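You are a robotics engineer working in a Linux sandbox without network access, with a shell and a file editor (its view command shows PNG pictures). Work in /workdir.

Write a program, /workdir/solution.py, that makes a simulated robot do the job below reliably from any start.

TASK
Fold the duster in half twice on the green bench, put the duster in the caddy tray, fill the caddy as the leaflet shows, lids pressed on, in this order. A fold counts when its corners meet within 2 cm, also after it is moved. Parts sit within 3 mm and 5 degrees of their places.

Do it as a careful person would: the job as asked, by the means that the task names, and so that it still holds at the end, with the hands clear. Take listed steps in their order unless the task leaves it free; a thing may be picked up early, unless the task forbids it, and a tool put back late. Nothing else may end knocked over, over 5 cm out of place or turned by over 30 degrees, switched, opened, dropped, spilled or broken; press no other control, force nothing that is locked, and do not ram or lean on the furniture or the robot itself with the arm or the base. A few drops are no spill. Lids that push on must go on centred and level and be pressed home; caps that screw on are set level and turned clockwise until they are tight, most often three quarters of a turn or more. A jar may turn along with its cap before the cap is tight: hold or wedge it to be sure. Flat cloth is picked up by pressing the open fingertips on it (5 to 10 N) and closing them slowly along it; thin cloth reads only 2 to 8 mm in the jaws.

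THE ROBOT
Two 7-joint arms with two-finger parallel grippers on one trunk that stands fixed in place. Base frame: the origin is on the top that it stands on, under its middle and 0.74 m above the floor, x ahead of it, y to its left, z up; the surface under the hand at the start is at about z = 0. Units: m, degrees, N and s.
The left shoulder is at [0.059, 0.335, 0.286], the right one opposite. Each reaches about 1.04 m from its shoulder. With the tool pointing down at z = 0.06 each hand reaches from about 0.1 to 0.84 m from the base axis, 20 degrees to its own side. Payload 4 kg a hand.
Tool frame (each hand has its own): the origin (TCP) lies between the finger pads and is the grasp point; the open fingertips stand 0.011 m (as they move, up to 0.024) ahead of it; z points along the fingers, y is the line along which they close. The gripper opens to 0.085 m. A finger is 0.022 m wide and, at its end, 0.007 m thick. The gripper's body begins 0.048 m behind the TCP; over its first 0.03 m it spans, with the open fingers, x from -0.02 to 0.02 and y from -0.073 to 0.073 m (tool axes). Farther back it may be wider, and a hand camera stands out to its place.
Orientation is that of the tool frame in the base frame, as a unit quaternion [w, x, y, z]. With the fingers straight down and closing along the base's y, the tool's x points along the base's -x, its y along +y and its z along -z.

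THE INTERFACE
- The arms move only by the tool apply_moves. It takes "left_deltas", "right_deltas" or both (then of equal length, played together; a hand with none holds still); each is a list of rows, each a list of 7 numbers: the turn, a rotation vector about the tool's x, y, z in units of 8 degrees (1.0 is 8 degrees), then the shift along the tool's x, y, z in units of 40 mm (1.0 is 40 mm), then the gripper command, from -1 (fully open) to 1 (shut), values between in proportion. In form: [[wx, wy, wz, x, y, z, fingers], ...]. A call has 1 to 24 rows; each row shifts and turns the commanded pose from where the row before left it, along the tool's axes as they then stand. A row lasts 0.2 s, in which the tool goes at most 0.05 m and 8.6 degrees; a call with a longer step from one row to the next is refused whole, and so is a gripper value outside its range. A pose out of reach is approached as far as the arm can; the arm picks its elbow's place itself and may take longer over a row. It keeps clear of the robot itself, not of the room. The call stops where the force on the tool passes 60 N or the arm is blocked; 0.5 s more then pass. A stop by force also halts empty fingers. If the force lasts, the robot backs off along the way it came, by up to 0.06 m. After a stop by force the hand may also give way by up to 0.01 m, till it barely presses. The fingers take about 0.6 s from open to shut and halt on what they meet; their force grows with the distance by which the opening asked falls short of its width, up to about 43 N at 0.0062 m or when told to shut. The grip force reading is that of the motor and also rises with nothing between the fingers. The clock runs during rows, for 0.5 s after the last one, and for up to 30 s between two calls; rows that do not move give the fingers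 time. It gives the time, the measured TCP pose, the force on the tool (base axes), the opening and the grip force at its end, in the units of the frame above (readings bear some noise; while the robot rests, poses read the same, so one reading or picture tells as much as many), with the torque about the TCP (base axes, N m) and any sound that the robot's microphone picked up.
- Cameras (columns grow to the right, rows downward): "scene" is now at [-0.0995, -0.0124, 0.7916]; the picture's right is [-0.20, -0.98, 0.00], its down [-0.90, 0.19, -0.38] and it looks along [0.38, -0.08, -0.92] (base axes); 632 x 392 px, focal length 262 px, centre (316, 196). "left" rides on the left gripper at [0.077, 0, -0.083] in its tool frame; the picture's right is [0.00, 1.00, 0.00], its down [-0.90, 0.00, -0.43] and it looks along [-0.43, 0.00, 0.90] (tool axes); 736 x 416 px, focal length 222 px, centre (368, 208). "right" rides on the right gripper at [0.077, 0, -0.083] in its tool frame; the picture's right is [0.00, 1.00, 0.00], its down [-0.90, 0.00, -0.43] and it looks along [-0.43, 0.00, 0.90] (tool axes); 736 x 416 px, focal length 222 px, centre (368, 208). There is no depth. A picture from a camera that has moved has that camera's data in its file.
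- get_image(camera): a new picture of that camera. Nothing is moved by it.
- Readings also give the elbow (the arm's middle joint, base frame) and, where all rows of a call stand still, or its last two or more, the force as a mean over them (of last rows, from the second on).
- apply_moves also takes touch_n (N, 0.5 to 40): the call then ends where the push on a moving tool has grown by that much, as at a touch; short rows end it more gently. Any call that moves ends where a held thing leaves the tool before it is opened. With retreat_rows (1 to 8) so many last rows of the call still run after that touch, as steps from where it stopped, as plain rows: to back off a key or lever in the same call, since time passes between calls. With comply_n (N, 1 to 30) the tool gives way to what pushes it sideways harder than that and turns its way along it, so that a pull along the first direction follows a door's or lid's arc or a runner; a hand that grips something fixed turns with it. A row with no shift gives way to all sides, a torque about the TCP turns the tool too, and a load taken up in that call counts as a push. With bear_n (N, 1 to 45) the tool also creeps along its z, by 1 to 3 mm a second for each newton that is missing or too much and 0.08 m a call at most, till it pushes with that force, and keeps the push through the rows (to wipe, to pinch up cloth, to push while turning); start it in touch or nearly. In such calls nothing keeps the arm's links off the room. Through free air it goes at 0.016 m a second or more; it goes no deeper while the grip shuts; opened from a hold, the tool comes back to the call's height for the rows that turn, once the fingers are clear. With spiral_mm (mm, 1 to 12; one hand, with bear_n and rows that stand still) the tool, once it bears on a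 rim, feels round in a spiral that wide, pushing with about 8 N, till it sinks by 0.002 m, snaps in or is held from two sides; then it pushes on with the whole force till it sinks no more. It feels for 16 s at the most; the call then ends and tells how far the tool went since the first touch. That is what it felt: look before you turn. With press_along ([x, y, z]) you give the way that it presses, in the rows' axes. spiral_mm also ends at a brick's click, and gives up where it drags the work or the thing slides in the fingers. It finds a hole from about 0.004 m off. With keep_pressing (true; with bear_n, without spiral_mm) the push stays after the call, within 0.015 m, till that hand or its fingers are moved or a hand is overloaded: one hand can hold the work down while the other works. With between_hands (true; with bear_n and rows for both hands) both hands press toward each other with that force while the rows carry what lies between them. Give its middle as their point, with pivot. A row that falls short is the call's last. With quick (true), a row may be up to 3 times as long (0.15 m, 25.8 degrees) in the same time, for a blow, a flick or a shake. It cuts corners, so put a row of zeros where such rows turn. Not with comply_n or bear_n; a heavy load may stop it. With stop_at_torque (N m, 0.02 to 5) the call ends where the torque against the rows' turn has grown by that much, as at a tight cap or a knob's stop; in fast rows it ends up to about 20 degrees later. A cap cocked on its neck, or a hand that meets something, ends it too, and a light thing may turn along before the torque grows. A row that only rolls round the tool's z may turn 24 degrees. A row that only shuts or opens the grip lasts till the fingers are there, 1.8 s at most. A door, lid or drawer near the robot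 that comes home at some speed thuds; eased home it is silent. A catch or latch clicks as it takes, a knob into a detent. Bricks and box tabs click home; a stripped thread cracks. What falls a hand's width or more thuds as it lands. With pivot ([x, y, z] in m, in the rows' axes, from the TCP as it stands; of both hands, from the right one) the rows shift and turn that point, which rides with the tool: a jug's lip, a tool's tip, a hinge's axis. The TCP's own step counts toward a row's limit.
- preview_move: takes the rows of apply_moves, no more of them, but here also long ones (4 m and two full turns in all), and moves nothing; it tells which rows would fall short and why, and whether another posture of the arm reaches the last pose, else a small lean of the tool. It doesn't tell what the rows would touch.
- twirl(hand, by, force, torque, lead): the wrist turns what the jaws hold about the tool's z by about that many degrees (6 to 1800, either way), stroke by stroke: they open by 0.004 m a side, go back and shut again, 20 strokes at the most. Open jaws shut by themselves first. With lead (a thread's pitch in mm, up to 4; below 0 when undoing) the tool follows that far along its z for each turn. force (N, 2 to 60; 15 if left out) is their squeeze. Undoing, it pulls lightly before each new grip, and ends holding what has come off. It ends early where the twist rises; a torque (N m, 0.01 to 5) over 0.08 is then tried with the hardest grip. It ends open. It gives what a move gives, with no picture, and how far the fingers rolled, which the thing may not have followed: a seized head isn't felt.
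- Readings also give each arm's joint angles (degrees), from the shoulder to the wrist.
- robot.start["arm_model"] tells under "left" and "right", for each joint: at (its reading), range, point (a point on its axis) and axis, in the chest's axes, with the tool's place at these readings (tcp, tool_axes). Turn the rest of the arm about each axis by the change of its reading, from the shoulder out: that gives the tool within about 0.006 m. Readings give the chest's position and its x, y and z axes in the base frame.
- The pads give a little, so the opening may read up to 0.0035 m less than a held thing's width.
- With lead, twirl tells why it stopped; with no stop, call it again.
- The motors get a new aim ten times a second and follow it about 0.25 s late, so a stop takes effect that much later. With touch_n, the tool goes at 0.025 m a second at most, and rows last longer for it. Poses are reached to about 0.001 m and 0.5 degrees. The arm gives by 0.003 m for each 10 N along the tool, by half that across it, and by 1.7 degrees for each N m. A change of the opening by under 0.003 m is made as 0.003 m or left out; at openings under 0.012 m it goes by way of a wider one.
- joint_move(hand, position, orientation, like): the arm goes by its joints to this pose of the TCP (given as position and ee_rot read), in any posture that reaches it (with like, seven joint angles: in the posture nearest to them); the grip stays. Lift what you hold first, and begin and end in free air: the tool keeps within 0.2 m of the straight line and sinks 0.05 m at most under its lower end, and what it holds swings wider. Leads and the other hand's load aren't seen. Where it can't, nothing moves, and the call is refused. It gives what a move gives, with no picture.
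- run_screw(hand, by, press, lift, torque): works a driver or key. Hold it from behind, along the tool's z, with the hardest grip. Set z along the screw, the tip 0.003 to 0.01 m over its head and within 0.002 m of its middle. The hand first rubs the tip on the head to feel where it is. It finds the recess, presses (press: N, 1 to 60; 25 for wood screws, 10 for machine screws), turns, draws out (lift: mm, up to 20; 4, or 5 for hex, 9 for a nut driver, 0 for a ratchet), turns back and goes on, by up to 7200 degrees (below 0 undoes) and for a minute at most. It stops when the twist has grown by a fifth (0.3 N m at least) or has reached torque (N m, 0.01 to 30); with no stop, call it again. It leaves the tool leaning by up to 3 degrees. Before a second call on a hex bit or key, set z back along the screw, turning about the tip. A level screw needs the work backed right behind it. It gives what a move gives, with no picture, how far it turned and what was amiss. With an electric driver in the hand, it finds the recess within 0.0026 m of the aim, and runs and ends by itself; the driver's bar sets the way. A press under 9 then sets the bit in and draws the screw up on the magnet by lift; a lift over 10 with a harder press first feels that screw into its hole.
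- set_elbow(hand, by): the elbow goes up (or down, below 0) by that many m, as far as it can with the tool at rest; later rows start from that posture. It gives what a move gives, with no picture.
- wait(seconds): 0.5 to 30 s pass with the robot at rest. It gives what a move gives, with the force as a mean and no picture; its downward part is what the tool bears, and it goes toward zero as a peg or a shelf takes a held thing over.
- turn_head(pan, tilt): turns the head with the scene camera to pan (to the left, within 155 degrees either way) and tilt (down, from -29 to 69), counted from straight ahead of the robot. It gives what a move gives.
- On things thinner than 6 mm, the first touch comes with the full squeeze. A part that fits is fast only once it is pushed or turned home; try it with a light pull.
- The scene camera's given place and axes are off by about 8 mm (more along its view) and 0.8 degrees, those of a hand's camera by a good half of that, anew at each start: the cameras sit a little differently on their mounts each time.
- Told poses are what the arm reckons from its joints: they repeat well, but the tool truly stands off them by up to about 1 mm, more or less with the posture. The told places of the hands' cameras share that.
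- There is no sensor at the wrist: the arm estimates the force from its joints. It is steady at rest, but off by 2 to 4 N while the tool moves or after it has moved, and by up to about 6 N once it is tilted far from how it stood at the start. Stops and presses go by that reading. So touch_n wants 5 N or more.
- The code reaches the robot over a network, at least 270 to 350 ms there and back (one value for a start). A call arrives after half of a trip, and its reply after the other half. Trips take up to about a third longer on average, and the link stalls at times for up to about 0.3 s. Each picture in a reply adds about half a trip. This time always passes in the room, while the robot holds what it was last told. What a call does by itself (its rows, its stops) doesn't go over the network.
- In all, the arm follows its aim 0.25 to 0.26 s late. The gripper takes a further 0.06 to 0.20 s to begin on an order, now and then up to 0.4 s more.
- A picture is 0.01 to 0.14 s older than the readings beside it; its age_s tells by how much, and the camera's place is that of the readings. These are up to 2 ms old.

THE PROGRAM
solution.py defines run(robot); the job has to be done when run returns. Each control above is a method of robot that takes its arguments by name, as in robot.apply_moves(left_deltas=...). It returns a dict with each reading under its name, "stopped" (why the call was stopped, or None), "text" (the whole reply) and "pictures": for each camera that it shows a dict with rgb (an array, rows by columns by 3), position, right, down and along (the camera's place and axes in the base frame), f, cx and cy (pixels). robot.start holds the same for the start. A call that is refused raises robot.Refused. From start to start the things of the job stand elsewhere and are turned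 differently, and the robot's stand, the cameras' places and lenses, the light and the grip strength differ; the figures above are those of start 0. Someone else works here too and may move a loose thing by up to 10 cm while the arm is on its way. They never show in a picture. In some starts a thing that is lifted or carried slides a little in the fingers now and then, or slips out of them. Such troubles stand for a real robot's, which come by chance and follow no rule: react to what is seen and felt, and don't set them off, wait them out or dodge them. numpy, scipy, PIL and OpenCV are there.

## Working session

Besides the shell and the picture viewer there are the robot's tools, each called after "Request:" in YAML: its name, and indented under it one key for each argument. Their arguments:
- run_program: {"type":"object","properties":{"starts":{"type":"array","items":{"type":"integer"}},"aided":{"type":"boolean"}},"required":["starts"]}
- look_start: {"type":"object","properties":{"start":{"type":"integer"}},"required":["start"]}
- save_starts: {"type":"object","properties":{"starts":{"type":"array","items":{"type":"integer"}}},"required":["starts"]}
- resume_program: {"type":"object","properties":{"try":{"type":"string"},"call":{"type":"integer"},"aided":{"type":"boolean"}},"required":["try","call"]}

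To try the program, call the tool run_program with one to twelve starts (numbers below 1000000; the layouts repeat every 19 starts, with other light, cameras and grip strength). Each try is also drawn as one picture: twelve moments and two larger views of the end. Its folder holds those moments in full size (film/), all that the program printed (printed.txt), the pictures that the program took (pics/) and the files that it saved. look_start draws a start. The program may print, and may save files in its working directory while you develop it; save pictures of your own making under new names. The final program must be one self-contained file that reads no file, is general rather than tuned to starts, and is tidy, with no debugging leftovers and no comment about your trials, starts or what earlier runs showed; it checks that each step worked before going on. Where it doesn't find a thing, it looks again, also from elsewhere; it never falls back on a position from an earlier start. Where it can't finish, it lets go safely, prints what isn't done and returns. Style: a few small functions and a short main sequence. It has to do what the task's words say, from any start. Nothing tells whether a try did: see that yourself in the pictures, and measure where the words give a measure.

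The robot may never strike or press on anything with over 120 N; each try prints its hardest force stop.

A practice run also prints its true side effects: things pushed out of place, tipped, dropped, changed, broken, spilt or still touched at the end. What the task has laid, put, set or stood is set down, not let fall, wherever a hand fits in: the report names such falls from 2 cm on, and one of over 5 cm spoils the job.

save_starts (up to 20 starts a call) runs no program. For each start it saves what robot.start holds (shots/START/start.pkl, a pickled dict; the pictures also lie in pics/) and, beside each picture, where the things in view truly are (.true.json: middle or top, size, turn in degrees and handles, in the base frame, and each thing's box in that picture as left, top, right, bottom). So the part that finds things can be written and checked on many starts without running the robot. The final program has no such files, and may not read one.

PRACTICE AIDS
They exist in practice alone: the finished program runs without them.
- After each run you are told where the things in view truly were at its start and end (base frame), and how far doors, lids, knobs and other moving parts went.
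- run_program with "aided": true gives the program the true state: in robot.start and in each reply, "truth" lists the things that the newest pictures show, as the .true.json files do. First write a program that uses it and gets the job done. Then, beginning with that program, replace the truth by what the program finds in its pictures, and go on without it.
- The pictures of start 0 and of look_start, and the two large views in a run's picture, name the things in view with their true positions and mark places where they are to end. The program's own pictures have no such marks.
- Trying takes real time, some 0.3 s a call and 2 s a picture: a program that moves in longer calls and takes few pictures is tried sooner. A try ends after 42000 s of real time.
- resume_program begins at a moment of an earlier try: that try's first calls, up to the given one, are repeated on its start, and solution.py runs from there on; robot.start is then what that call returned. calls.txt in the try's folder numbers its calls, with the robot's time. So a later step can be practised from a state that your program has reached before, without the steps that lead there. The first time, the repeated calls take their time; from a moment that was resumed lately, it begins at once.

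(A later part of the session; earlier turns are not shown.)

Request:
run_program:
  starts: [0,1,3,5,6,8,10,13,15,16]
  aided: true

```text
start 0: the program ran to its end; ended at 75 s after 27 calls; force stops 0; side effects: none; picture: runs/013_start0/film.png
truly, at the start (base frame, m): duster middle [0.365, 0.42, 0.017], its own corners [[0.29, 0.347, 0.012], [0.268, 0.432, 0.014], [0.429, 0.43, 0.001], [0.409, 0.327, 0.001]], 25% lying open; green bench top [0.375, -0.085, 0.0], turned 90.0 degrees; caddy tray top [0.415, -0.028, 0.018], turned 90.0 degrees; small oil bottle middle [0.147, -0.386, 0.015], turned -90.0 degrees; small cleaner bottle middle [0.269, -0.431, 0.015], turned 180.0 degrees; small cream bottle middle [0.278, -0.203, 0.053], turned 119.0 degrees; polish tin middle [0.195, 0.052, 0.022], turned -177.0 degrees; polish tin middle [0.272, -0.048, 0.026], turned 83.0 degrees; shine brush middle [0.187, -0.301, 0.023], turned 127.0 degrees; polish knob middle [0.357, -0.447, 0.014], turned -37.0 degrees; polish lid middle [0.466, -0.357, 0.017], turned 21.0 degrees; polish lid middle [0.201, -0.122, 0.016], turned -10.0 degrees; care caddy middle [0.415, -0.107, 0.026], turned -90.0 degrees; caddy board middle [0.365, -0.155, 0.006], turned -90.0 degrees; caddy leaflet middle [0.664, -0.065, 0.133], turned -93.0 degrees
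truly, at the end (base frame, m): duster middle [0.365, 0.42, 0.017], its own corners [[0.29, 0.347, 0.012], [0.268, 0.432, 0.014], [0.429, 0.43, 0.001], [0.409, 0.327, 0.001]], 25% lying open; green bench top [0.375, -0.085, 0.0], turned 90.0 degrees; caddy tray top [0.415, -0.028, 0.018], turned 90.0 degrees; small oil bottle middle [0.147, -0.386, 0.015], turned -90.0 degrees; small cleaner bottle middle [0.269, -0.431, 0.015], turned 180.0 degrees; small cream bottle middle [0.278, -0.203, 0.053], turned 119.0 degrees; polish tin middle [0.195, 0.052, 0.022], turned -177.0 degrees; polish tin middle [0.272, -0.048, 0.026], turned 83.0 degrees; shine brush middle [0.187, -0.301, 0.023], turned 127.0 degrees; polish knob middle [0.357, -0.447, 0.014], turned -37.0 degrees; polish lid middle [0.466, -0.357, 0.017], turned 21.0 degrees; polish lid middle [0.201, -0.122, 0.016], turned -10.0 degrees; caddy board middle [0.365, -0.155, 0.006], turned -90.0 degrees; leather coin purse middle [0.405, 0.596, 0.008], turned -4.0 degrees; care caddy middle [0.415, -0.107, 0.026], turned -90.0 degrees; balm tin middle [0.275, 0.596, 0.008], turned -85.0 degrees

start 1: the program ran to its end; ended at 11 s after 7 calls; force stops 0; side effects: none; picture: runs/013_start1/film.png
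truly, at the start (base frame, m): duster middle [0.391, 0.361, 0.022], its own corners [[0.322, 0.299, 0.005], [0.308, 0.387, 0.001], [0.439, 0.337, 0.025], [0.438, 0.268, 0.001]], 20% lying open; green bench top [0.325, -0.135, 0.0], turned 90.0 degrees; caddy tray top [0.365, -0.078, 0.018], turned 90.0 degrees; small oil bottle middle [0.414, -0.489, 0.015], turned 2.0 degrees; small cleaner bottle middle [0.264, -0.383, 0.053], turned -104.0 degrees; small cream bottle middle [0.31, -0.395, 0.053], turned -90.0 degrees; polish tin middle [0.184, 0.043, 0.021], turned -31.0 degrees; polish tin middle [0.175, -0.051, 0.026], turned -46.0 degrees; shine brush middle [0.185, -0.407, 0.028], turned -102.0 degrees; polish knob middle [0.26, -0.432, 0.035], turned 76.0 degrees; polish lid middle [0.192, -0.315, 0.017], turned -172.0 degrees; polish lid middle [0.178, -0.169, 0.017], turned -65.0 degrees; caddy leaflet middle [0.593, -0.259, 0.133], turned -90.0 degrees; care caddy middle [0.365, -0.157, 0.026], turned -90.0 degrees; caddy board middle [0.315, -0.205, 0.006], turned -90.0 degrees
truly, at the end (base frame, m): duster middle [0.391, 0.361, 0.022], its own corners [[0.322, 0.299, 0.005], [0.308, 0.387, 0.001], [0.439, 0.337, 0.025], [0.438, 0.268, 0.001]], 20% lying open; green bench top [0.325, -0.135, 0.0], turned 90.0 degrees; caddy tray top [0.365, -0.078, 0.018], turned 90.0 degrees; small oil bottle middle [0.414, -0.489, 0.015], turned 2.0 degrees; small cleaner bottle middle [0.264, -0.383, 0.053], turned -104.0 degrees; small cream bottle middle [0.31, -0.395, 0.053], turned -90.0 degrees; polish tin middle [0.184, 0.043, 0.021], turned -31.0 degrees; polish tin middle [0.175, -0.051, 0.026], turned -46.0 degrees; shine brush middle [0.185, -0.407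, 0.028], turned -102.0 degrees; polish knob middle [0.26, -0.432, 0.035], turned 76.0 degrees; polish lid middle [0.192, -0.315, 0.017], turned -172.0 degrees; polish lid middle [0.178, -0.169, 0.017], turned -65.0 degrees; care caddy middle [0.365, -0.157, 0.026], turned -90.0 degrees; caddy board middle [0.315, -0.205, 0.006], turned -90.0 degrees; caddy leaflet middle [0.593, -0.259, 0.133], turned -90.0 degrees; leather coin purse middle [0.355, 0.546, 0.008], turned -4.0 degrees
TROUBLE the right arm has no clear way to [ 0.44 -0.26  0.17]

start 3: the program ran to its end; ended at 70 s after 28 calls; force stops 0; side effects: none; picture: runs/013_start3/film.png
truly, at the start (base frame, m): duster middle [0.337, 0.361, 0.019], its own corners [[0.265, 0.293, 0.001], [0.25, 0.381, 0.011], [0.421, 0.375, 0.001], [0.403, 0.288, 0.001]], 23% lying open; green bench top [0.325, -0.135, 0.0], turned 90.0 degrees; caddy tray top [0.365, -0.078, 0.018], turned 90.0 degrees; small oil bottle middle [0.47, -0.489, 0.015], turned 2.0 degrees; small cleaner bottle middle [0.212, -0.481, 0.015], turned 0.0 degrees; small cream bottle middle [0.443, -0.368, 0.053], turned 72.0 degrees; polish tin middle [0.2, -0.01, 0.026], turned -90.0 degrees; polish tin middle [0.171, -0.096, 0.026], turned 12.0 degrees; shine brush middle [0.178, -0.351, 0.028], turned -77.0 degrees; polish knob middle [0.381, -0.396, 0.035], turned -117.0 degrees; polish lid middle [0.2, -0.267, 0.017], turned 90.0 degrees; polish lid middle [0.166, -0.17, 0.017], turned 173.0 degrees; care caddy middle [0.365, -0.157, 0.026], turned -90.0 degrees; caddy board middle [0.315, -0.205, 0.006], turned -90.0 degrees; caddy leaflet middle [0.616, -0.127, 0.133], turned -89.0 degrees
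truly, at the end (base frame, m): duster middle [0.337, 0.361, 0.019], its own corners [[0.265, 0.293, 0.001], [0.25, 0.381, 0.011], [0.421, 0.375, 0.001], [0.403, 0.288, 0.001]], 23% lying open; green bench top [0.325, -0.135, 0.0], turned 90.0 degrees; caddy tray top [0.365, -0.078, 0.018], turned 90.0 degrees; small oil bottle middle [0.47, -0.489, 0.015], turned 2.0 degrees; small cleaner bottle middle [0.212, -0.481, 0.015], turned 0.0 degrees; small cream bottle middle [0.443, -0.368, 0.053], turned 72.0 degrees; polish tin middle [0.2, -0.01, 0.026], turned -90.0 degrees; polish tin middle [0.171, -0.096, 0.026], turned 12.0 degrees; shine brush middle [0.178, -0.351, 0.028], turned -77.0 degrees; polish knob middle [0.381, -0.396, 0.035], turned -117.0 degrees; polish lid middle [0.2, -0.267, 0.017], turned 90.0 degrees; polish lid middle [0.166, -0.17, 0.017], turned 173.0 degrees; caddy board middle [0.315, -0.205, 0.006], turned -90.0 degrees; leather coin purse middle [0.355, 0.546, 0.008], turned -4.0 degrees; care caddy middle [0.365, -0.157, 0.026], turned -90.0 degrees; balm tin middle [0.225, 0.546, 0.008], turned -85.0 degrees
truly, parts that move: brown mailer right inner wall turns from 90 (shut) to 0 (open) degrees: 0 at the start, 0 to 0 on the way, 0 at the end

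start 5: the program ran to its end; ended at 67 s after 27 calls; force stops 0; side effects: none; picture: runs/013_start5/film.png
truly, at the start (base frame, m): duster middle [0.403, 0.285, 0.016], its own corners [[0.307, 0.26, 0.001], [0.335, 0.347, 0.01], [0.473, 0.258, 0.001], [0.415, 0.185, 0.001]], 25% lying open; green bench top [0.375, -0.185, 0.0], turned 90.0 degrees; caddy tray top [0.415, -0.128, 0.018], turned 90.0 degrees; small oil bottle middle [0.269, -0.388, 0.053], turned 101.0 degrees; small cleaner bottle middle [0.571, -0.509, 0.015], turned -112.0 degrees; small cream bottle middle [0.47, -0.549, 0.015], turned -179.0 degrees; polish tin middle [0.208, -0.05, 0.026], turned -23.0 degrees; polish tin middle [0.192, -0.128, 0.021], turned -96.0 degrees; shine brush middle [0.194, -0.45, 0.025], turned 162.0 degrees; polish knob middle [0.315, -0.553, 0.014], turned -170.0 degrees; polish lid middle [0.228, -0.31, 0.017], turned 36.0 degrees; polish lid middle [0.25, -0.231, 0.017], turned 90.0 degrees; caddy leaflet middle [0.666, -0.244, 0.133], turned -91.0 degrees; care caddy middle [0.415, -0.207, 0.026], turned -90.0 degrees; caddy board middle [0.365, -0.255, 0.006], turned -90.0 degrees
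truly, at the end (base frame, m): duster middle [0.403, 0.285, 0.016], its own corners [[0.307, 0.26, 0.001], [0.335, 0.347, 0.01], [0.473, 0.258, 0.001], [0.415, 0.185, 0.001]], 25% lying open; green bench top [0.375, -0.185, 0.0], turned 90.0 degrees; caddy tray top [0.415, -0.128, 0.018], turned 90.0 degrees; small oil bottle middle [0.269, -0.388, 0.053], turned 101.0 degrees; small cleaner bottle middle [0.571, -0.509, 0.015], turned -112.0 degrees; small cream bottle middle [0.47, -0.549, 0.015], turned -179.0 degrees; polish tin middle [0.208, -0.05, 0.026], turned -23.0 degrees; polish tin middle [0.192, -0.128, 0.021], turned -96.0 degrees; shine brush middle [0.194, -0.45, 0.025], turned 162.0 degrees; polish knob middle [0.315, -0.553, 0.014], turned -170.0 degrees; polish lid middle [0.228, -0.31, 0.017], turned 36.0 degrees; polish lid middle [0.25, -0.231, 0.017], turned 90.0 degrees; caddy board middle [0.365, -0.255, 0.006], turned -90.0 degrees; leather coin purse middle [0.405, 0.496, 0.008], turned -4.0 degrees; care caddy middle [0.415, -0.207, 0.026], turned -90.0 degrees; balm tin middle [0.275, 0.496, 0.008], turned -85.0 degrees
truly, parts that move: brown mailer right inner wall turns from 90 (shut) to 0 (open) degrees: 0 at the start, 0 to 0 on the way, 0 at the end

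start 6: the program ran to its end; ended at 76 s after 28 calls; force stops 0; side effects: none; picture: runs/013_start6/film.png
truly, at the start (base frame, m): duster middle [0.351, 0.312, 0.018], its own corners [[0.27, 0.253, 0.003], [0.262, 0.338, 0.017], [0.457, 0.339, 0.001], [0.426, 0.237, 0.001]], 25% lying open; green bench top [0.375, -0.185, 0.0], turned 90.0 degrees; caddy tray top [0.415, -0.128, 0.018], turned 90.0 degrees; small cleaner bottle middle [0.213, -0.439, 0.053], turned -131.0 degrees; small cream bottle middle [0.378, -0.417, 0.053], turned -77.0 degrees; polish tin middle [0.216, -0.031, 0.026], turned -171.0 degrees; polish tin middle [0.275, -0.105, 0.026], turned -167.0 degrees; shine brush middle [0.443, -0.52, 0.014], turned 6.0 degrees; polish knob middle [0.312, -0.48, 0.035], turned 154.0 degrees; polish lid middle [0.24, -0.338, 0.017], turned 67.0 degrees; polish lid middle [0.2, -0.24, 0.015], turned 103.0 degrees; caddy board middle [0.365, -0.255, 0.006], turned -90.0 degrees; care caddy middle [0.415, -0.207, 0.026], turned -90.0 degrees; caddy leaflet middle [0.652, -0.183, 0.133], turned -89.0 degrees
truly, at the end (base frame, m): duster middle [0.351, 0.312, 0.018], its own corners [[0.27, 0.253, 0.003], [0.262, 0.338, 0.017], [0.457, 0.339, 0.001], [0.426, 0.237, 0.001]], 25% lying open; green bench top [0.375, -0.185, 0.0], turned 90.0 degrees; caddy tray top [0.415, -0.128, 0.018], turned 90.0 degrees; small oil bottle middle [0.218, -0.531, 0.015], turned 0.0 degrees; small cleaner bottle middle [0.213, -0.439, 0.053], turned -131.0 degrees; small cream bottle middle [0.378, -0.417, 0.053], turned -77.0 degrees; polish tin middle [0.216, -0.031, 0.026], turned -171.0 degrees; polish tin middle [0.275, -0.105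, 0.026], turned -167.0 degrees; shine brush middle [0.443, -0.52, 0.014], turned 6.0 degrees; polish knob middle [0.312, -0.48, 0.035], turned 154.0 degrees; polish lid middle [0.24, -0.338, 0.017], turned 67.0 degrees; polish lid middle [0.2, -0.24, 0.015], turned 103.0 degrees; caddy board middle [0.365, -0.255, 0.006], turned -90.0 degrees; leather coin purse middle [0.405, 0.496, 0.008], turned -4.0 degrees; care caddy middle [0.415, -0.207, 0.026], turned -90.0 degrees; balm tin middle [0.275, 0.496, 0.008], turned -85.0 degrees
truly, parts that move: brown mailer right inner wall turns from 90 (shut) to 0 (open) degrees: 0 at the start, 0 to 0 on the way, 0 at the end

start 8: the program ran to its end; ended at 55 s after 25 calls; force stops 0; side effects: none; picture: runs/013_start8/film.png
truly, at the start (base frame, m): duster middle [0.329, 0.331, 0.017], its own corners [[0.239, 0.271, 0.006], [0.24, 0.351, 0.009], [0.41, 0.35, 0.001], [0.349, 0.234, 0.001]], 25% lying open; green bench top [0.375, -0.185, 0.0], turned 90.0 degrees; caddy tray top [0.415, -0.128, 0.018], turned 90.0 degrees; small oil bottle middle [0.452, -0.418, 0.053], turned -179.0 degrees; small cleaner bottle middle [0.504, -0.44, 0.053], turned -78.0 degrees; small cream bottle middle [0.315, -0.532, 0.015], turned -176.0 degrees; polish tin middle [0.256, -0.041, 0.026], turned -117.0 degrees; polish tin middle [0.25, -0.145, 0.026], turned -90.0 degrees; shine brush middle [0.165, -0.433, 0.014], turned 77.0 degrees; polish knob middle [0.373, -0.43, 0.035], turned 89.0 degrees; polish lid middle [0.221, -0.317, 0.017], turned -162.0 degrees; polish lid middle [0.214, -0.237, 0.017], turned 175.0 degrees; care caddy middle [0.415, -0.207, 0.026], turned -90.0 degrees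; caddy board middle [0.365, -0.255, 0.006], turned -90.0 degrees; caddy leaflet middle [0.675, -0.188, 0.133], turned -90.0 degrees
truly, at the end (base frame, m): duster middle [0.329, 0.331, 0.017], its own corners [[0.239, 0.271, 0.006], [0.24, 0.351, 0.009], [0.41, 0.35, 0.001], [0.349, 0.234, 0.001]], 25% lying open; green bench top [0.375, -0.185, 0.0], turned 90.0 degrees; caddy tray top [0.415, -0.128, 0.018], turned 90.0 degrees; small oil bottle middle [0.452, -0.418, 0.053], turned -179.0 degrees; small cleaner bottle middle [0.504, -0.44, 0.053], turned -78.0 degrees; small cream bottle middle [0.315, -0.532, 0.015], turned -176.0 degrees; polish tin middle [0.256, -0.041, 0.026], turned -117.0 degrees; polish tin middle [0.25, -0.145, 0.026], turned -90.0 degrees; shine brush middle [0.165, -0.433, 0.014], turned 77.0 degrees; polish knob middle [0.373, -0.43, 0.035], turned 89.0 degrees; polish lid middle [0.221, -0.317, 0.017], turned -162.0 degrees; polish lid middle [0.214, -0.237, 0.017], turned 175.0 degrees; caddy board middle [0.365, -0.255, 0.006], turned -90.0 degrees; leather coin purse middle [0.405, 0.496, 0.008], turned -4.0 degrees; care caddy middle [0.415, -0.207, 0.026], turned -90.0 degrees; balm tin middle [0.275, 0.496, 0.008], turned -85.0 degrees

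start 10: the program ran to its end; ended at 55 s after 25 calls; force stops 0; side effects: none; picture: runs/013_start10/film.png
truly, at the start (base frame, m): duster middle [0.441, 0.405, 0.019], its own corners [[0.345, 0.358, 0.005], [0.352, 0.431, 0.021], [0.513, 0.407, 0.001], [0.47, 0.313, 0.001]], 22% lying open; green bench top [0.375, -0.085, 0.0], turned 90.0 degrees; caddy tray top [0.415, -0.028, 0.018], turned 90.0 degrees; small oil bottle middle [0.475, -0.448, 0.015], turned -1.0 degrees; small cleaner bottle middle [0.471, -0.32, 0.053], turned -169.0 degrees; small cream bottle middle [0.401, -0.351, 0.053], turned 106.0 degrees; polish tin middle [0.228, 0.046, 0.026], turned 33.0 degrees; polish tin middle [0.195, -0.053, 0.022], turned -79.0 degrees; shine brush middle [0.222, -0.296, 0.028], turned 14.0 degrees; polish knob middle [0.265, -0.365, 0.035], turned 45.0 degrees; polish lid middle [0.199, -0.215, 0.015], turned -52.0 degrees; polish lid middle [0.208, -0.129, 0.017], turned -83.0 degrees; caddy leaflet middle [0.66, -0.137, 0.133], turned -85.0 degrees; care caddy middle [0.415, -0.107, 0.026], turned -90.0 degrees; caddy board middle [0.365, -0.155, 0.006], turned -90.0 degrees; leather coin purse middle [0.405, 0.596, 0.008], turned -4.0 degrees
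truly, at the end (base frame, m): duster middle [0.441, 0.405, 0.019], its own corners [[0.345, 0.358, 0.005], [0.352, 0.431, 0.021], [0.513, 0.407, 0.001], [0.47, 0.313, 0.001]], 22% lying open; green bench top [0.375, -0.085, 0.0], turned 90.0 degrees; caddy tray top [0.415, -0.028, 0.018], turned 90.0 degrees; small oil bottle middle [0.475, -0.448, 0.015], turned -1.0 degrees; small cleaner bottle middle [0.471, -0.32, 0.053], turned -169.0 degrees; small cream bottle middle [0.401, -0.351, 0.053], turned 106.0 degrees; polish tin middle [0.228, 0.046, 0.026], turned 33.0 degrees; polish tin middle [0.195, -0.053, 0.022], turned -79.0 degrees; shine brush middle [0.222, -0.296, 0.028], turned 14.0 degrees; polish knob middle [0.265, -0.365, 0.035], turned 45.0 degrees; polish lid middle [0.199, -0.215, 0.015], turned -52.0 degrees; polish lid middle [0.208, -0.129, 0.017], turned -83.0 degrees; caddy board middle [0.365, -0.155, 0.006], turned -90.0 degrees; leather coin purse middle [0.405, 0.596, 0.008], turned -4.0 degrees; care caddy middle [0.415, -0.107, 0.026], turned -90.0 degrees; balm tin middle [0.275, 0.596, 0.008], turned -85.0 degrees

start 13: the program ran to its end; ended at 74 s after 27 calls; force stops 0; side effects: none; picture: runs/013_start13/film.png
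truly, at the start (base frame, m): duster middle [0.453, 0.41, 0.02], its own corners [[0.364, 0.356, 0.011], [0.371, 0.443, 0.003], [0.518, 0.391, 0.001], [0.481, 0.317, 0.001]], 21% lying open; green bench top [0.375, -0.085, 0.0], turned 90.0 degrees; caddy tray top [0.415, -0.028, 0.018], turned 90.0 degrees; small oil bottle middle [0.475, -0.372, 0.053], turned 134.0 degrees; small cleaner bottle middle [0.365, -0.335, 0.053], turned 68.0 degrees; small cream bottle middle [0.164, -0.337, 0.015], turned 89.0 degrees; polish tin middle [0.271, 0.028, 0.026], turned -87.0 degrees; polish tin middle [0.195, 0.014, 0.022], turned -17.0 degrees; shine brush middle [0.276, -0.332, 0.028], turned 4.0 degrees; polish knob middle [0.318, -0.459, 0.014], turned 170.0 degrees; polish lid middle [0.25, -0.217, 0.017], turned 90.0 degrees; polish lid middle [0.215, -0.116, 0.017], turned -87.0 degrees; caddy leaflet middle [0.65, -0.174, 0.133], turned -89.0 degrees; care caddy middle [0.415, -0.107, 0.026], turned -90.0 degrees; caddy board middle [0.365, -0.155, 0.006], turned -90.0 degrees
truly, at the end (base frame, m): duster middle [0.453, 0.41, 0.02], its own corners [[0.364, 0.356, 0.011], [0.371, 0.443, 0.003], [0.518, 0.391, 0.001], [0.481, 0.317, 0.001]], 21% lying open; green bench top [0.375, -0.085, 0.0], turned 90.0 degrees; caddy tray top [0.415, -0.028, 0.018], turned 90.0 degrees; small oil bottle middle [0.475, -0.372, 0.053], turned 134.0 degrees; small cleaner bottle middle [0.365, -0.335, 0.053], turned 68.0 degrees; small cream bottle middle [0.164, -0.337, 0.015], turned 89.0 degrees; polish tin middle [0.271, 0.028, 0.026], turned -87.0 degrees; polish tin middle [0.195, 0.014, 0.022], turned -17.0 degrees; shine brush middle [0.276, -0.332, 0.028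], turned 4.0 degrees; polish knob middle [0.318, -0.459, 0.014], turned 170.0 degrees; polish lid middle [0.25, -0.217, 0.017], turned 90.0 degrees; polish lid middle [0.215, -0.116, 0.017], turned -87.0 degrees; caddy board middle [0.365, -0.155, 0.006], turned -90.0 degrees; leather coin purse middle [0.405, 0.596, 0.008], turned -4.0 degrees; care caddy middle [0.415, -0.107, 0.026], turned -90.0 degrees; balm tin middle [0.275, 0.596, 0.008], turned -85.0 degrees
truly, parts that move: brown mailer right inner wall turns from 90 (shut) to 0 (open) degrees: 0 at the start, 0 to 0 on the way, 0 at the end

start 15: the program ran to its end; ended at 80 s after 29 calls; force stops 0; side effects: none; picture: runs/013_start15/film.png
truly, at the start (base frame, m): duster middle [0.378, 0.254, 0.018], its own corners [[0.296, 0.187, 0.016], [0.28, 0.258, 0.017], [0.452, 0.273, 0.001], [0.41, 0.158, 0.001]], 23% lying open; green bench top [0.375, -0.185, 0.0], turned 90.0 degrees; caddy tray top [0.415, -0.128, 0.018], turned 90.0 degrees; small oil bottle middle [0.379, -0.531, 0.015], turned 0.0 degrees; small cleaner bottle middle [0.29, -0.478, 0.053], turned 20.0 degrees; small cream bottle middle [0.436, -0.457, 0.053], turned -20.0 degrees; polish tin middle [0.234, -0.023, 0.026], turned 66.0 degrees; polish tin middle [0.25, -0.145, 0.026], turned -90.0 degrees; shine brush middle [0.19, -0.52, 0.014], turned 147.0 degrees; polish knob middle [0.138, -0.385, 0.014], turned -101.0 degrees; polish lid middle [0.192, -0.311, 0.013], turned -6.0 degrees; polish lid middle [0.25, -0.218, 0.017], turned -4.0 degrees; care caddy middle [0.415, -0.207, 0.026], turned -90.0 degrees; caddy board middle [0.365, -0.255, 0.006], turned -90.0 degrees; caddy leaflet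 middle [0.654, -0.172, 0.133], turned -89.0 degrees
truly, at the end (base frame, m): duster middle [0.378, 0.254, 0.018], its own corners [[0.296, 0.187, 0.016], [0.28, 0.258, 0.017], [0.452, 0.273, 0.001], [0.41, 0.158, 0.001]], 23% lying open; green bench top [0.375, -0.185, 0.0], turned 90.0 degrees; caddy tray top [0.415, -0.128, 0.018], turned 90.0 degrees; small oil bottle middle [0.379, -0.531, 0.015], turned 0.0 degrees; small cleaner bottle middle [0.29, -0.478, 0.053], turned 20.0 degrees; small cream bottle middle [0.436, -0.457, 0.053], turned -20.0 degrees; polish tin middle [0.234, -0.023, 0.026], turned 66.0 degrees; polish tin middle [0.25, -0.145, 0.026], turned -90.0 degrees; shine brush middle [0.19, -0.52, 0.014], turned 147.0 degrees; polish knob middle [0.138, -0.385, 0.014], turned -101.0 degrees; polish lid middle [0.192, -0.311, 0.013], turned -6.0 degrees; polish lid middle [0.25, -0.218, 0.017], turned -4.0 degrees; caddy board middle [0.365, -0.255, 0.006], turned -90.0 degrees; leather coin purse middle [0.405, 0.496, 0.008], turned -4.0 degrees; care caddy middle [0.415, -0.207, 0.026], turned -90.0 degrees; balm tin middle [0.275, 0.496, 0.008], turned -85.0 degrees
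truly, parts that move: brown mailer right inner wall turns from 90 (shut) to 0 (open) degrees: 0 at the start, 0 to 0 on the way, 0 at the end; brown mailer right wall top turns from 90 (shut) to 0 (open) degrees: 0 at the start, 0 to 0 on the way, 0 at the end

start 16: the program ran to its end; ended at 75 s after 27 calls; force stops 0; side effects: none; picture: runs/013_start16/film.png
truly, at the start (base frame, m): duster middle [0.372, 0.397, 0.021], its own corners [[0.32, 0.367, 0.001], [0.292, 0.436, 0.003], [0.402, 0.368, 0.029], [0.413, 0.305, 0.001]], 20% lying open; green bench top [0.375, -0.085, 0.0], turned 90.0 degrees; caddy tray top [0.415, -0.028, 0.018], turned 90.0 degrees; small oil bottle middle [0.309, -0.325, 0.053], turned 101.0 degrees; small cleaner bottle middle [0.486, -0.442, 0.015], turned -179.0 degrees; small cream bottle middle [0.36, -0.345, 0.053], turned -90.0 degrees; polish tin middle [0.196, 0.053, 0.023], turned 125.0 degrees; polish tin middle [0.25, -0.045, 0.026], turned -90.0 degrees; shine brush middle [0.206, -0.399, 0.025], turned 26.0 degrees; polish knob middle [0.363, -0.438, 0.014], turned -10.0 degrees; polish lid middle [0.25, -0.217, 0.017], turned 90.0 degrees; polish lid middle [0.226, -0.139, 0.017], turned -116.0 degrees; care caddy middle [0.415, -0.107, 0.026], turned -90.0 degrees; caddy board middle [0.365, -0.155, 0.006], turned -90.0 degrees; caddy leaflet middle [0.663, -0.095, 0.133], turned -87.0 degrees
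truly, at the end (base frame, m): duster middle [0.372, 0.397, 0.021], its own corners [[0.32, 0.367, 0.001], [0.292, 0.436, 0.003], [0.402, 0.368, 0.029], [0.413, 0.305, 0.001]], 20% lying open; green bench top [0.375, -0.085, 0.0], turned 90.0 degrees; caddy tray top [0.415, -0.028, 0.018], turned 90.0 degrees; small oil bottle middle [0.309, -0.325, 0.053], turned 101.0 degrees; small cleaner bottle middle [0.486, -0.442, 0.015], turned -179.0 degrees; small cream bottle middle [0.36, -0.345, 0.053], turned -90.0 degrees; polish tin middle [0.196, 0.053, 0.023], turned 125.0 degrees; polish tin middle [0.25, -0.045, 0.026], turned -90.0 degrees; shine brush middle [0.206, -0.399, 0.025], turned 26.0 degrees; polish knob middle [0.363, -0.438, 0.014], turned -10.0 degrees; polish lid middle [0.25, -0.217, 0.017], turned 90.0 degrees; polish lid middle [0.226, -0.139, 0.017], turned -116.0 degrees; caddy board middle [0.365, -0.155, 0.006], turned -90.0 degrees; leather coin purse middle [0.405, 0.596, 0.008], turned -4.0 degrees; care caddy middle [0.415, -0.107, 0.026], turned -90.0 degrees; balm tin middle [0.275, 0.596, 0.008], turned -85.0 degrees
```

```bash
cd /workdir; ls runs/013_start5/pics | tr '\n' ' '; python3 - <<'E'
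import sys,glob,cv2,numpy as np; sys.path.insert(0,'dev')
from g import *; from mont import mont; from truth_tab import truth
ims=[]
for s in (0,3,5,6,8,10,13,15,16):
    f=sorted(glob.glob(f'runs/013_start{s}/pics/*_right.png'))[2]; p=load(f)
    L=[t for t in truth(s) if t['name']=='caddy leaflet'][0]; a=np.radians(L['yaw']+90); R=np.array([[np.cos(a),-np.sin(a),0],[np.sin(a),np.cos(a),0],[0,0,1]])
    u,v=np.meshgrid(np.linspace(0,.26,390),np.linspace(.125,0.01,190))
    P=np.stack([-.0965+v*.48,.04-u,v*.877],-1)@R.T+[*L['centre'][:2],0]
    px=proj(p,P).astype(np.float32); ims.append(cv2.remap(p['rgb'][:,:,::-1].copy(),px[...,0],px[...,1],cv2.INTER_CUBIC))
mont(ims,'v/a.png',3)
E
```

```text
000_left.json 000_left.png 000_right.json 000_right.png 000_scene.json 000_scene.png 001_scene.json 001_scene.png 004_left.json 004_left.png 007_right.json 007_right.png 009_right.json 009_right.png 012_right.json 012_right.png 016_right.json 016_right.png 021_right.json 021_right.png 023_right.json 023_right.png 026_left.json 026_left.png 031_left.json 031_left.png 033_left.json 033_left.png 036_left.json 036_left.png 
```

View /workdir/v/a.png

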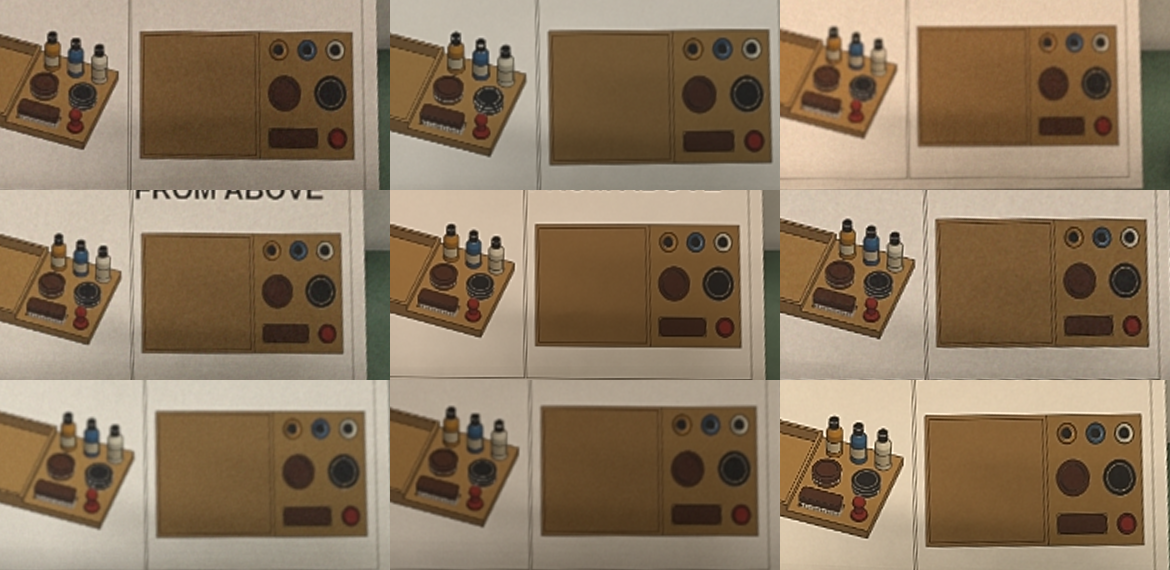

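```bash
cd /workdir; python3 dev/mont.py v/a.png 2 1 0 runs/013_start5/pics/{007,012,016,021,023}_right.png runs/013_start5/pics/{026,031,033}_left.png
```

```text
(no output)
```

View /workdir/v/a.png

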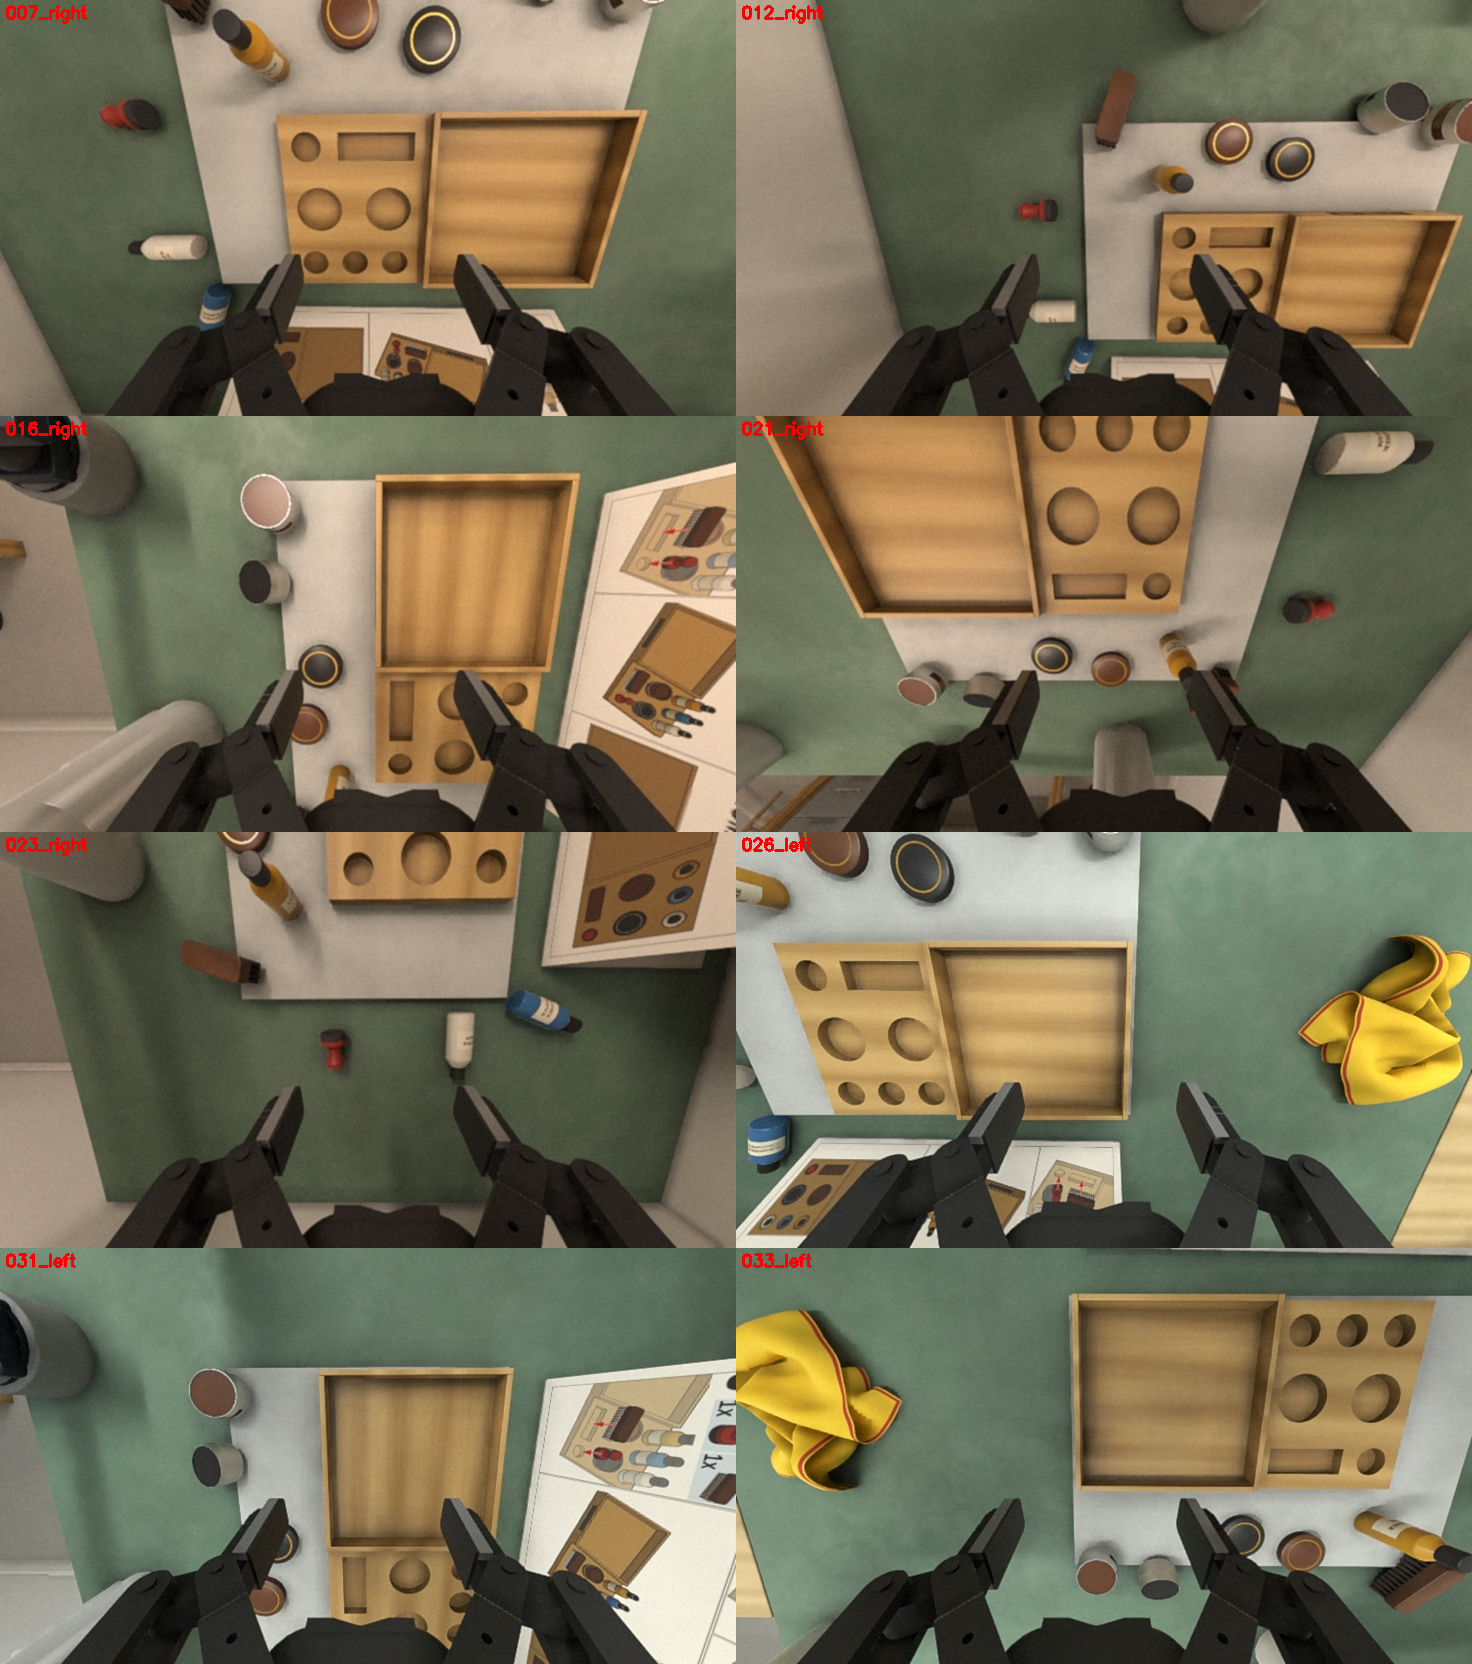

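```bash
cd /workdir; cat > dev/crops.py <<'E'
import sys,glob,cv2,json,pickle,numpy as np; sys.path.insert(0,'/workdir/dev')
from g import *; from mont import mont
def things(run):
    f=open(run+'/calls.pkl','rb'); T={}
    try:
        while True:
            n,kw,d=pickle.load(f); t=d.get('truth') or []; t=t['things'] if isinstance(t,dict) else t
            for x in t:
                if 'centre' in x: T[(x['name'],tuple(x['centre']))]=x
    except EOFError: pass
    return list(T.values())
def virtual(p,c,size=.06,n=240):
    d=np.array(c)-p['position']; L=np.linalg.norm(d); d/=L; r=np.cross(d,[0,0,1.]); r/=np.linalg.norm(r); dn=np.cross(d,r)
    u,v=np.meshgrid(np.linspace(-size,size,n),np.linspace(-size,size,n)); px=proj(p,c+u[...,None]*r+v[...,None]*dn).astype(np.float32)-.5
    return cv2.remap(p['rgb'][:,:,::-1].copy(),px[...,0],px[...,1],cv2.INTER_CUBIC)
if __name__=='__main__':
    rows={}
    for s in (0,3,6,8,15,16):
        run=f'runs/013_start{s}'; P=[load(f) for f in sorted(glob.glob(run+'/pics/*_right.png'))[1:]]
        for t in things(run):
            if t['name'].split()[0] not in('small','polish','shine'): continue
            c=np.array(t['centre']); best=[]
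            for p in P:
                u,v=proj(p,c)
                if 40<u<700 and 35<v<235 and (c-p['position'])@p['along']>0: best.append(((c-p['position'])@p['along'],p))
            if best:
                d,p=min(best,key=lambda b:b[0]); rows.setdefault(t['name'].split()[-1],[]).append((d,virtual(p,c,.05,200)))
    ims=[]
    for k,v in rows.items(): ims+=[cv2.convertScaleAbs(x[1],alpha=1.3) for x in sorted(v,key=lambda x:x[0])[:6]]
    mont(ims,'v/a.png',6)
E
python3 dev/crops.py
```

```text
(no output)
```

View /workdir/v/a.png

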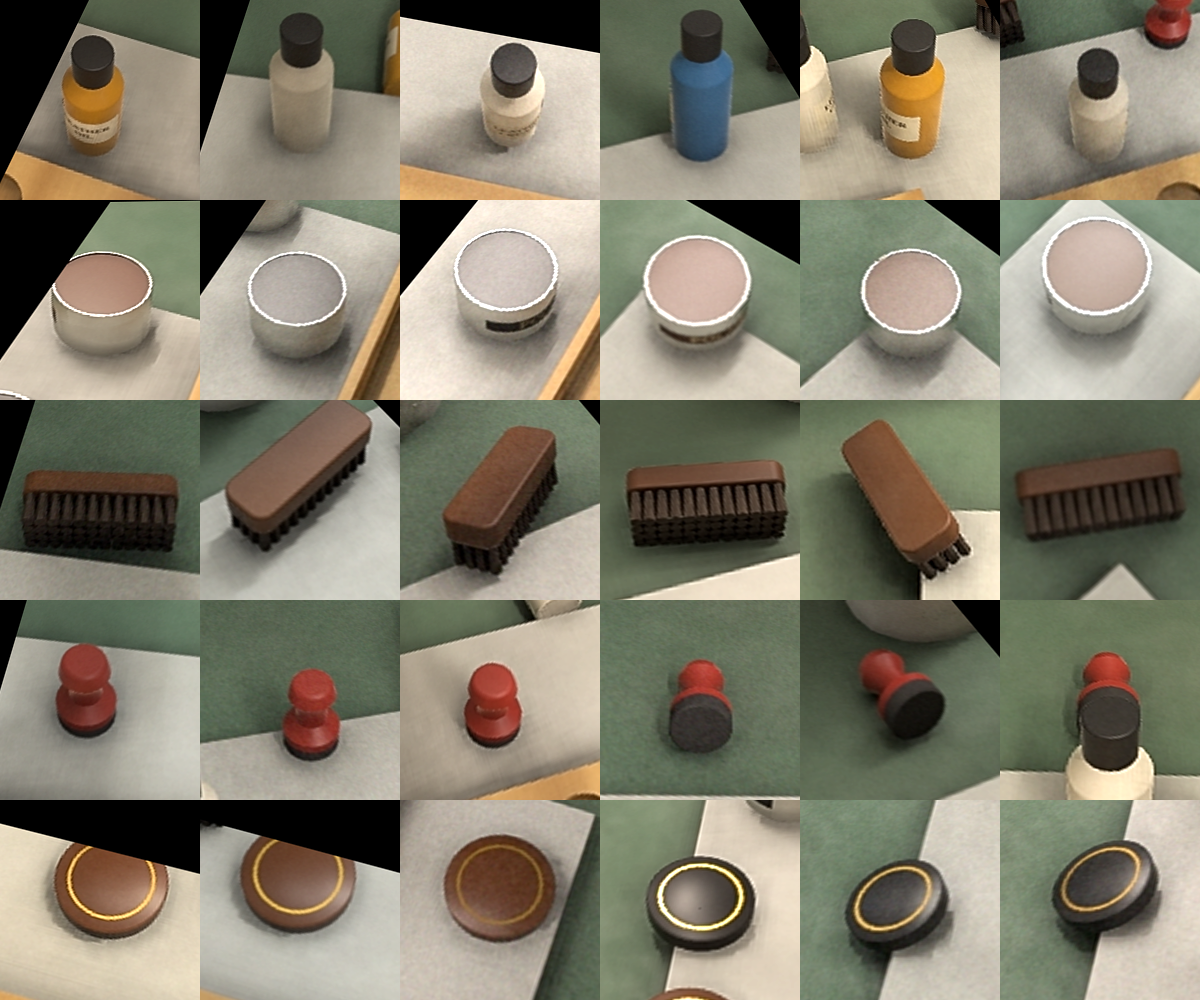

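```bash
cd /workdir; cat > /tmp/ae.py <<'E'
import sys,glob,cv2,numpy as np; sys.path.insert(0,'dev')
from g import *; from truth_tab import truth
for s in (0,5,15):
    c=np.array([t for t in truth(s) if t['name']=='care caddy'][0]['centre'])*[1,1,0]
    for cam in ('right','left'):
      for f in sorted(glob.glob(f'runs/013_start{s}/pics/*_{cam}.png')):
        p=load(f); o=[]
        for q in ((0,.08,.018),(-.125,.13,.012),(-.02,-.25,.012),(0,.24,0),(.05,-.31,0)):
            u,v=proj(p,c+q).astype(int)
            o.append(str(np.median(p['rgb'][v-4:v+5,u-4:u+5].reshape(-1,3),0).astype(int)).ljust(14) if 5<u<730 and 5<v<240 else ' '*14)
        print(s,f[-13:-4],*o)
E
python3 /tmp/ae.py
```

```text
0 000_right [156 120  71]  [150 142 132]  [147 140 129]  [82 90 73]     [72 83 67]    
0 007_right [180 139  85]  [177 168 156]  [162 155 143]  [166 124  80]  [82 94 76]    
0 010_right                                                                           
0 015_right                [139 133 123]                                              
0 020_right [175 129  76]  [191 181 169]                 [102 113  92]                
0 022_right [178 139  88]  [162 154 142]  [146 138 127]  [90 99 80]     [59 68 55]    
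0 025_right                               [153 145 135]                 [71 81 65]    
0 /000_left [150 122  75]  [139 140 131]  [142 144 136]  [77 92 76]     [72 86 70]    
0 /005_left [161 132  80]  [148 151 142]                 [79 95 78]                   
0 /027_left [160 131  82]  [153 155 147]  [154 158 149]  [78 92 76]     [79 86 70]    
0 /032_left [142 115  70]  [125 126 117]                 [79 95 78]                   
0 /034_left [123  98  63]                 [147 149 139]  [79 94 77]                   
0 /037_left                                                                           
5 000_right [191 141  86]                 [185 169 149]                 [207 184 155] 
5 007_right [194 142  83]  [209 189 168]  [186 169 149]  [106 112  86]  [154 138 115] 
5 009_right                                                                           
5 012_right                [195 176 156]                                              
5 016_right [192 138  78]  [219 199 176]                 [112 120  92]                
5 021_right [210 158 100]  [189 172 153]  [164 149 131]  [105 112  87]  [59 52 40]    
5 023_right                               [175 160 142]                 [93 87 69]    
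5 /000_left [195 159  99]  [211 213 204]  [188 192 183]  [108 129 108]  [110 108  93] 
5 /004_left [178 145  88]  [184 187 179]                 [ 97 117  97]                
5 /026_left [201 165 104]  [212 215 205]  [188 191 183]  [104 123 104]  [115 111  97] 
5 /031_left [163 133  82]  [161 163 155]                 [102 121 101]                
5 /033_left [155 127  83]                 [177 180 172]  [ 94 111  93]                
5 /036_left                                                                           
15 000_right [149 113  67]  [156 149 136]  [145 139 126]  [77 86 68]     [66 75 59]    
15 007_right [158 121  72]  [155 148 136]  [145 140 127]  [148 116  70]  [181 167 145] 
15 011_right                                                                           
15 016_right                [145 139 127]                                              
15 021_right [150 112  65]  [164 157 143]                 [87 97 78]                   
15 025_right [166 130  81]  [153 145 133]  [129 123 110]  [168 135  85]  [97 88 71]    
15 027_right                               [141 135 123]                 [56 64 50]    
15 /000_left [144 107  61]  [165 158 147]  [138 133 120]  [79 89 72]     [144 132 113] 
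15 /005_left [151 114  64]  [162 156 144]                 [82 94 75]                   
15 /030_left [165 125  73]  [187 180 166]  [154 149 136]  [88 99 80]     [146 133 112] 
15 /035_left [156 119  72]  [153 146 132]                 [101 113  93]                
15 /037_left [137 105  66]                 [142 137 125]  [75 84 68]                   
15 /040_left                                                                           
```

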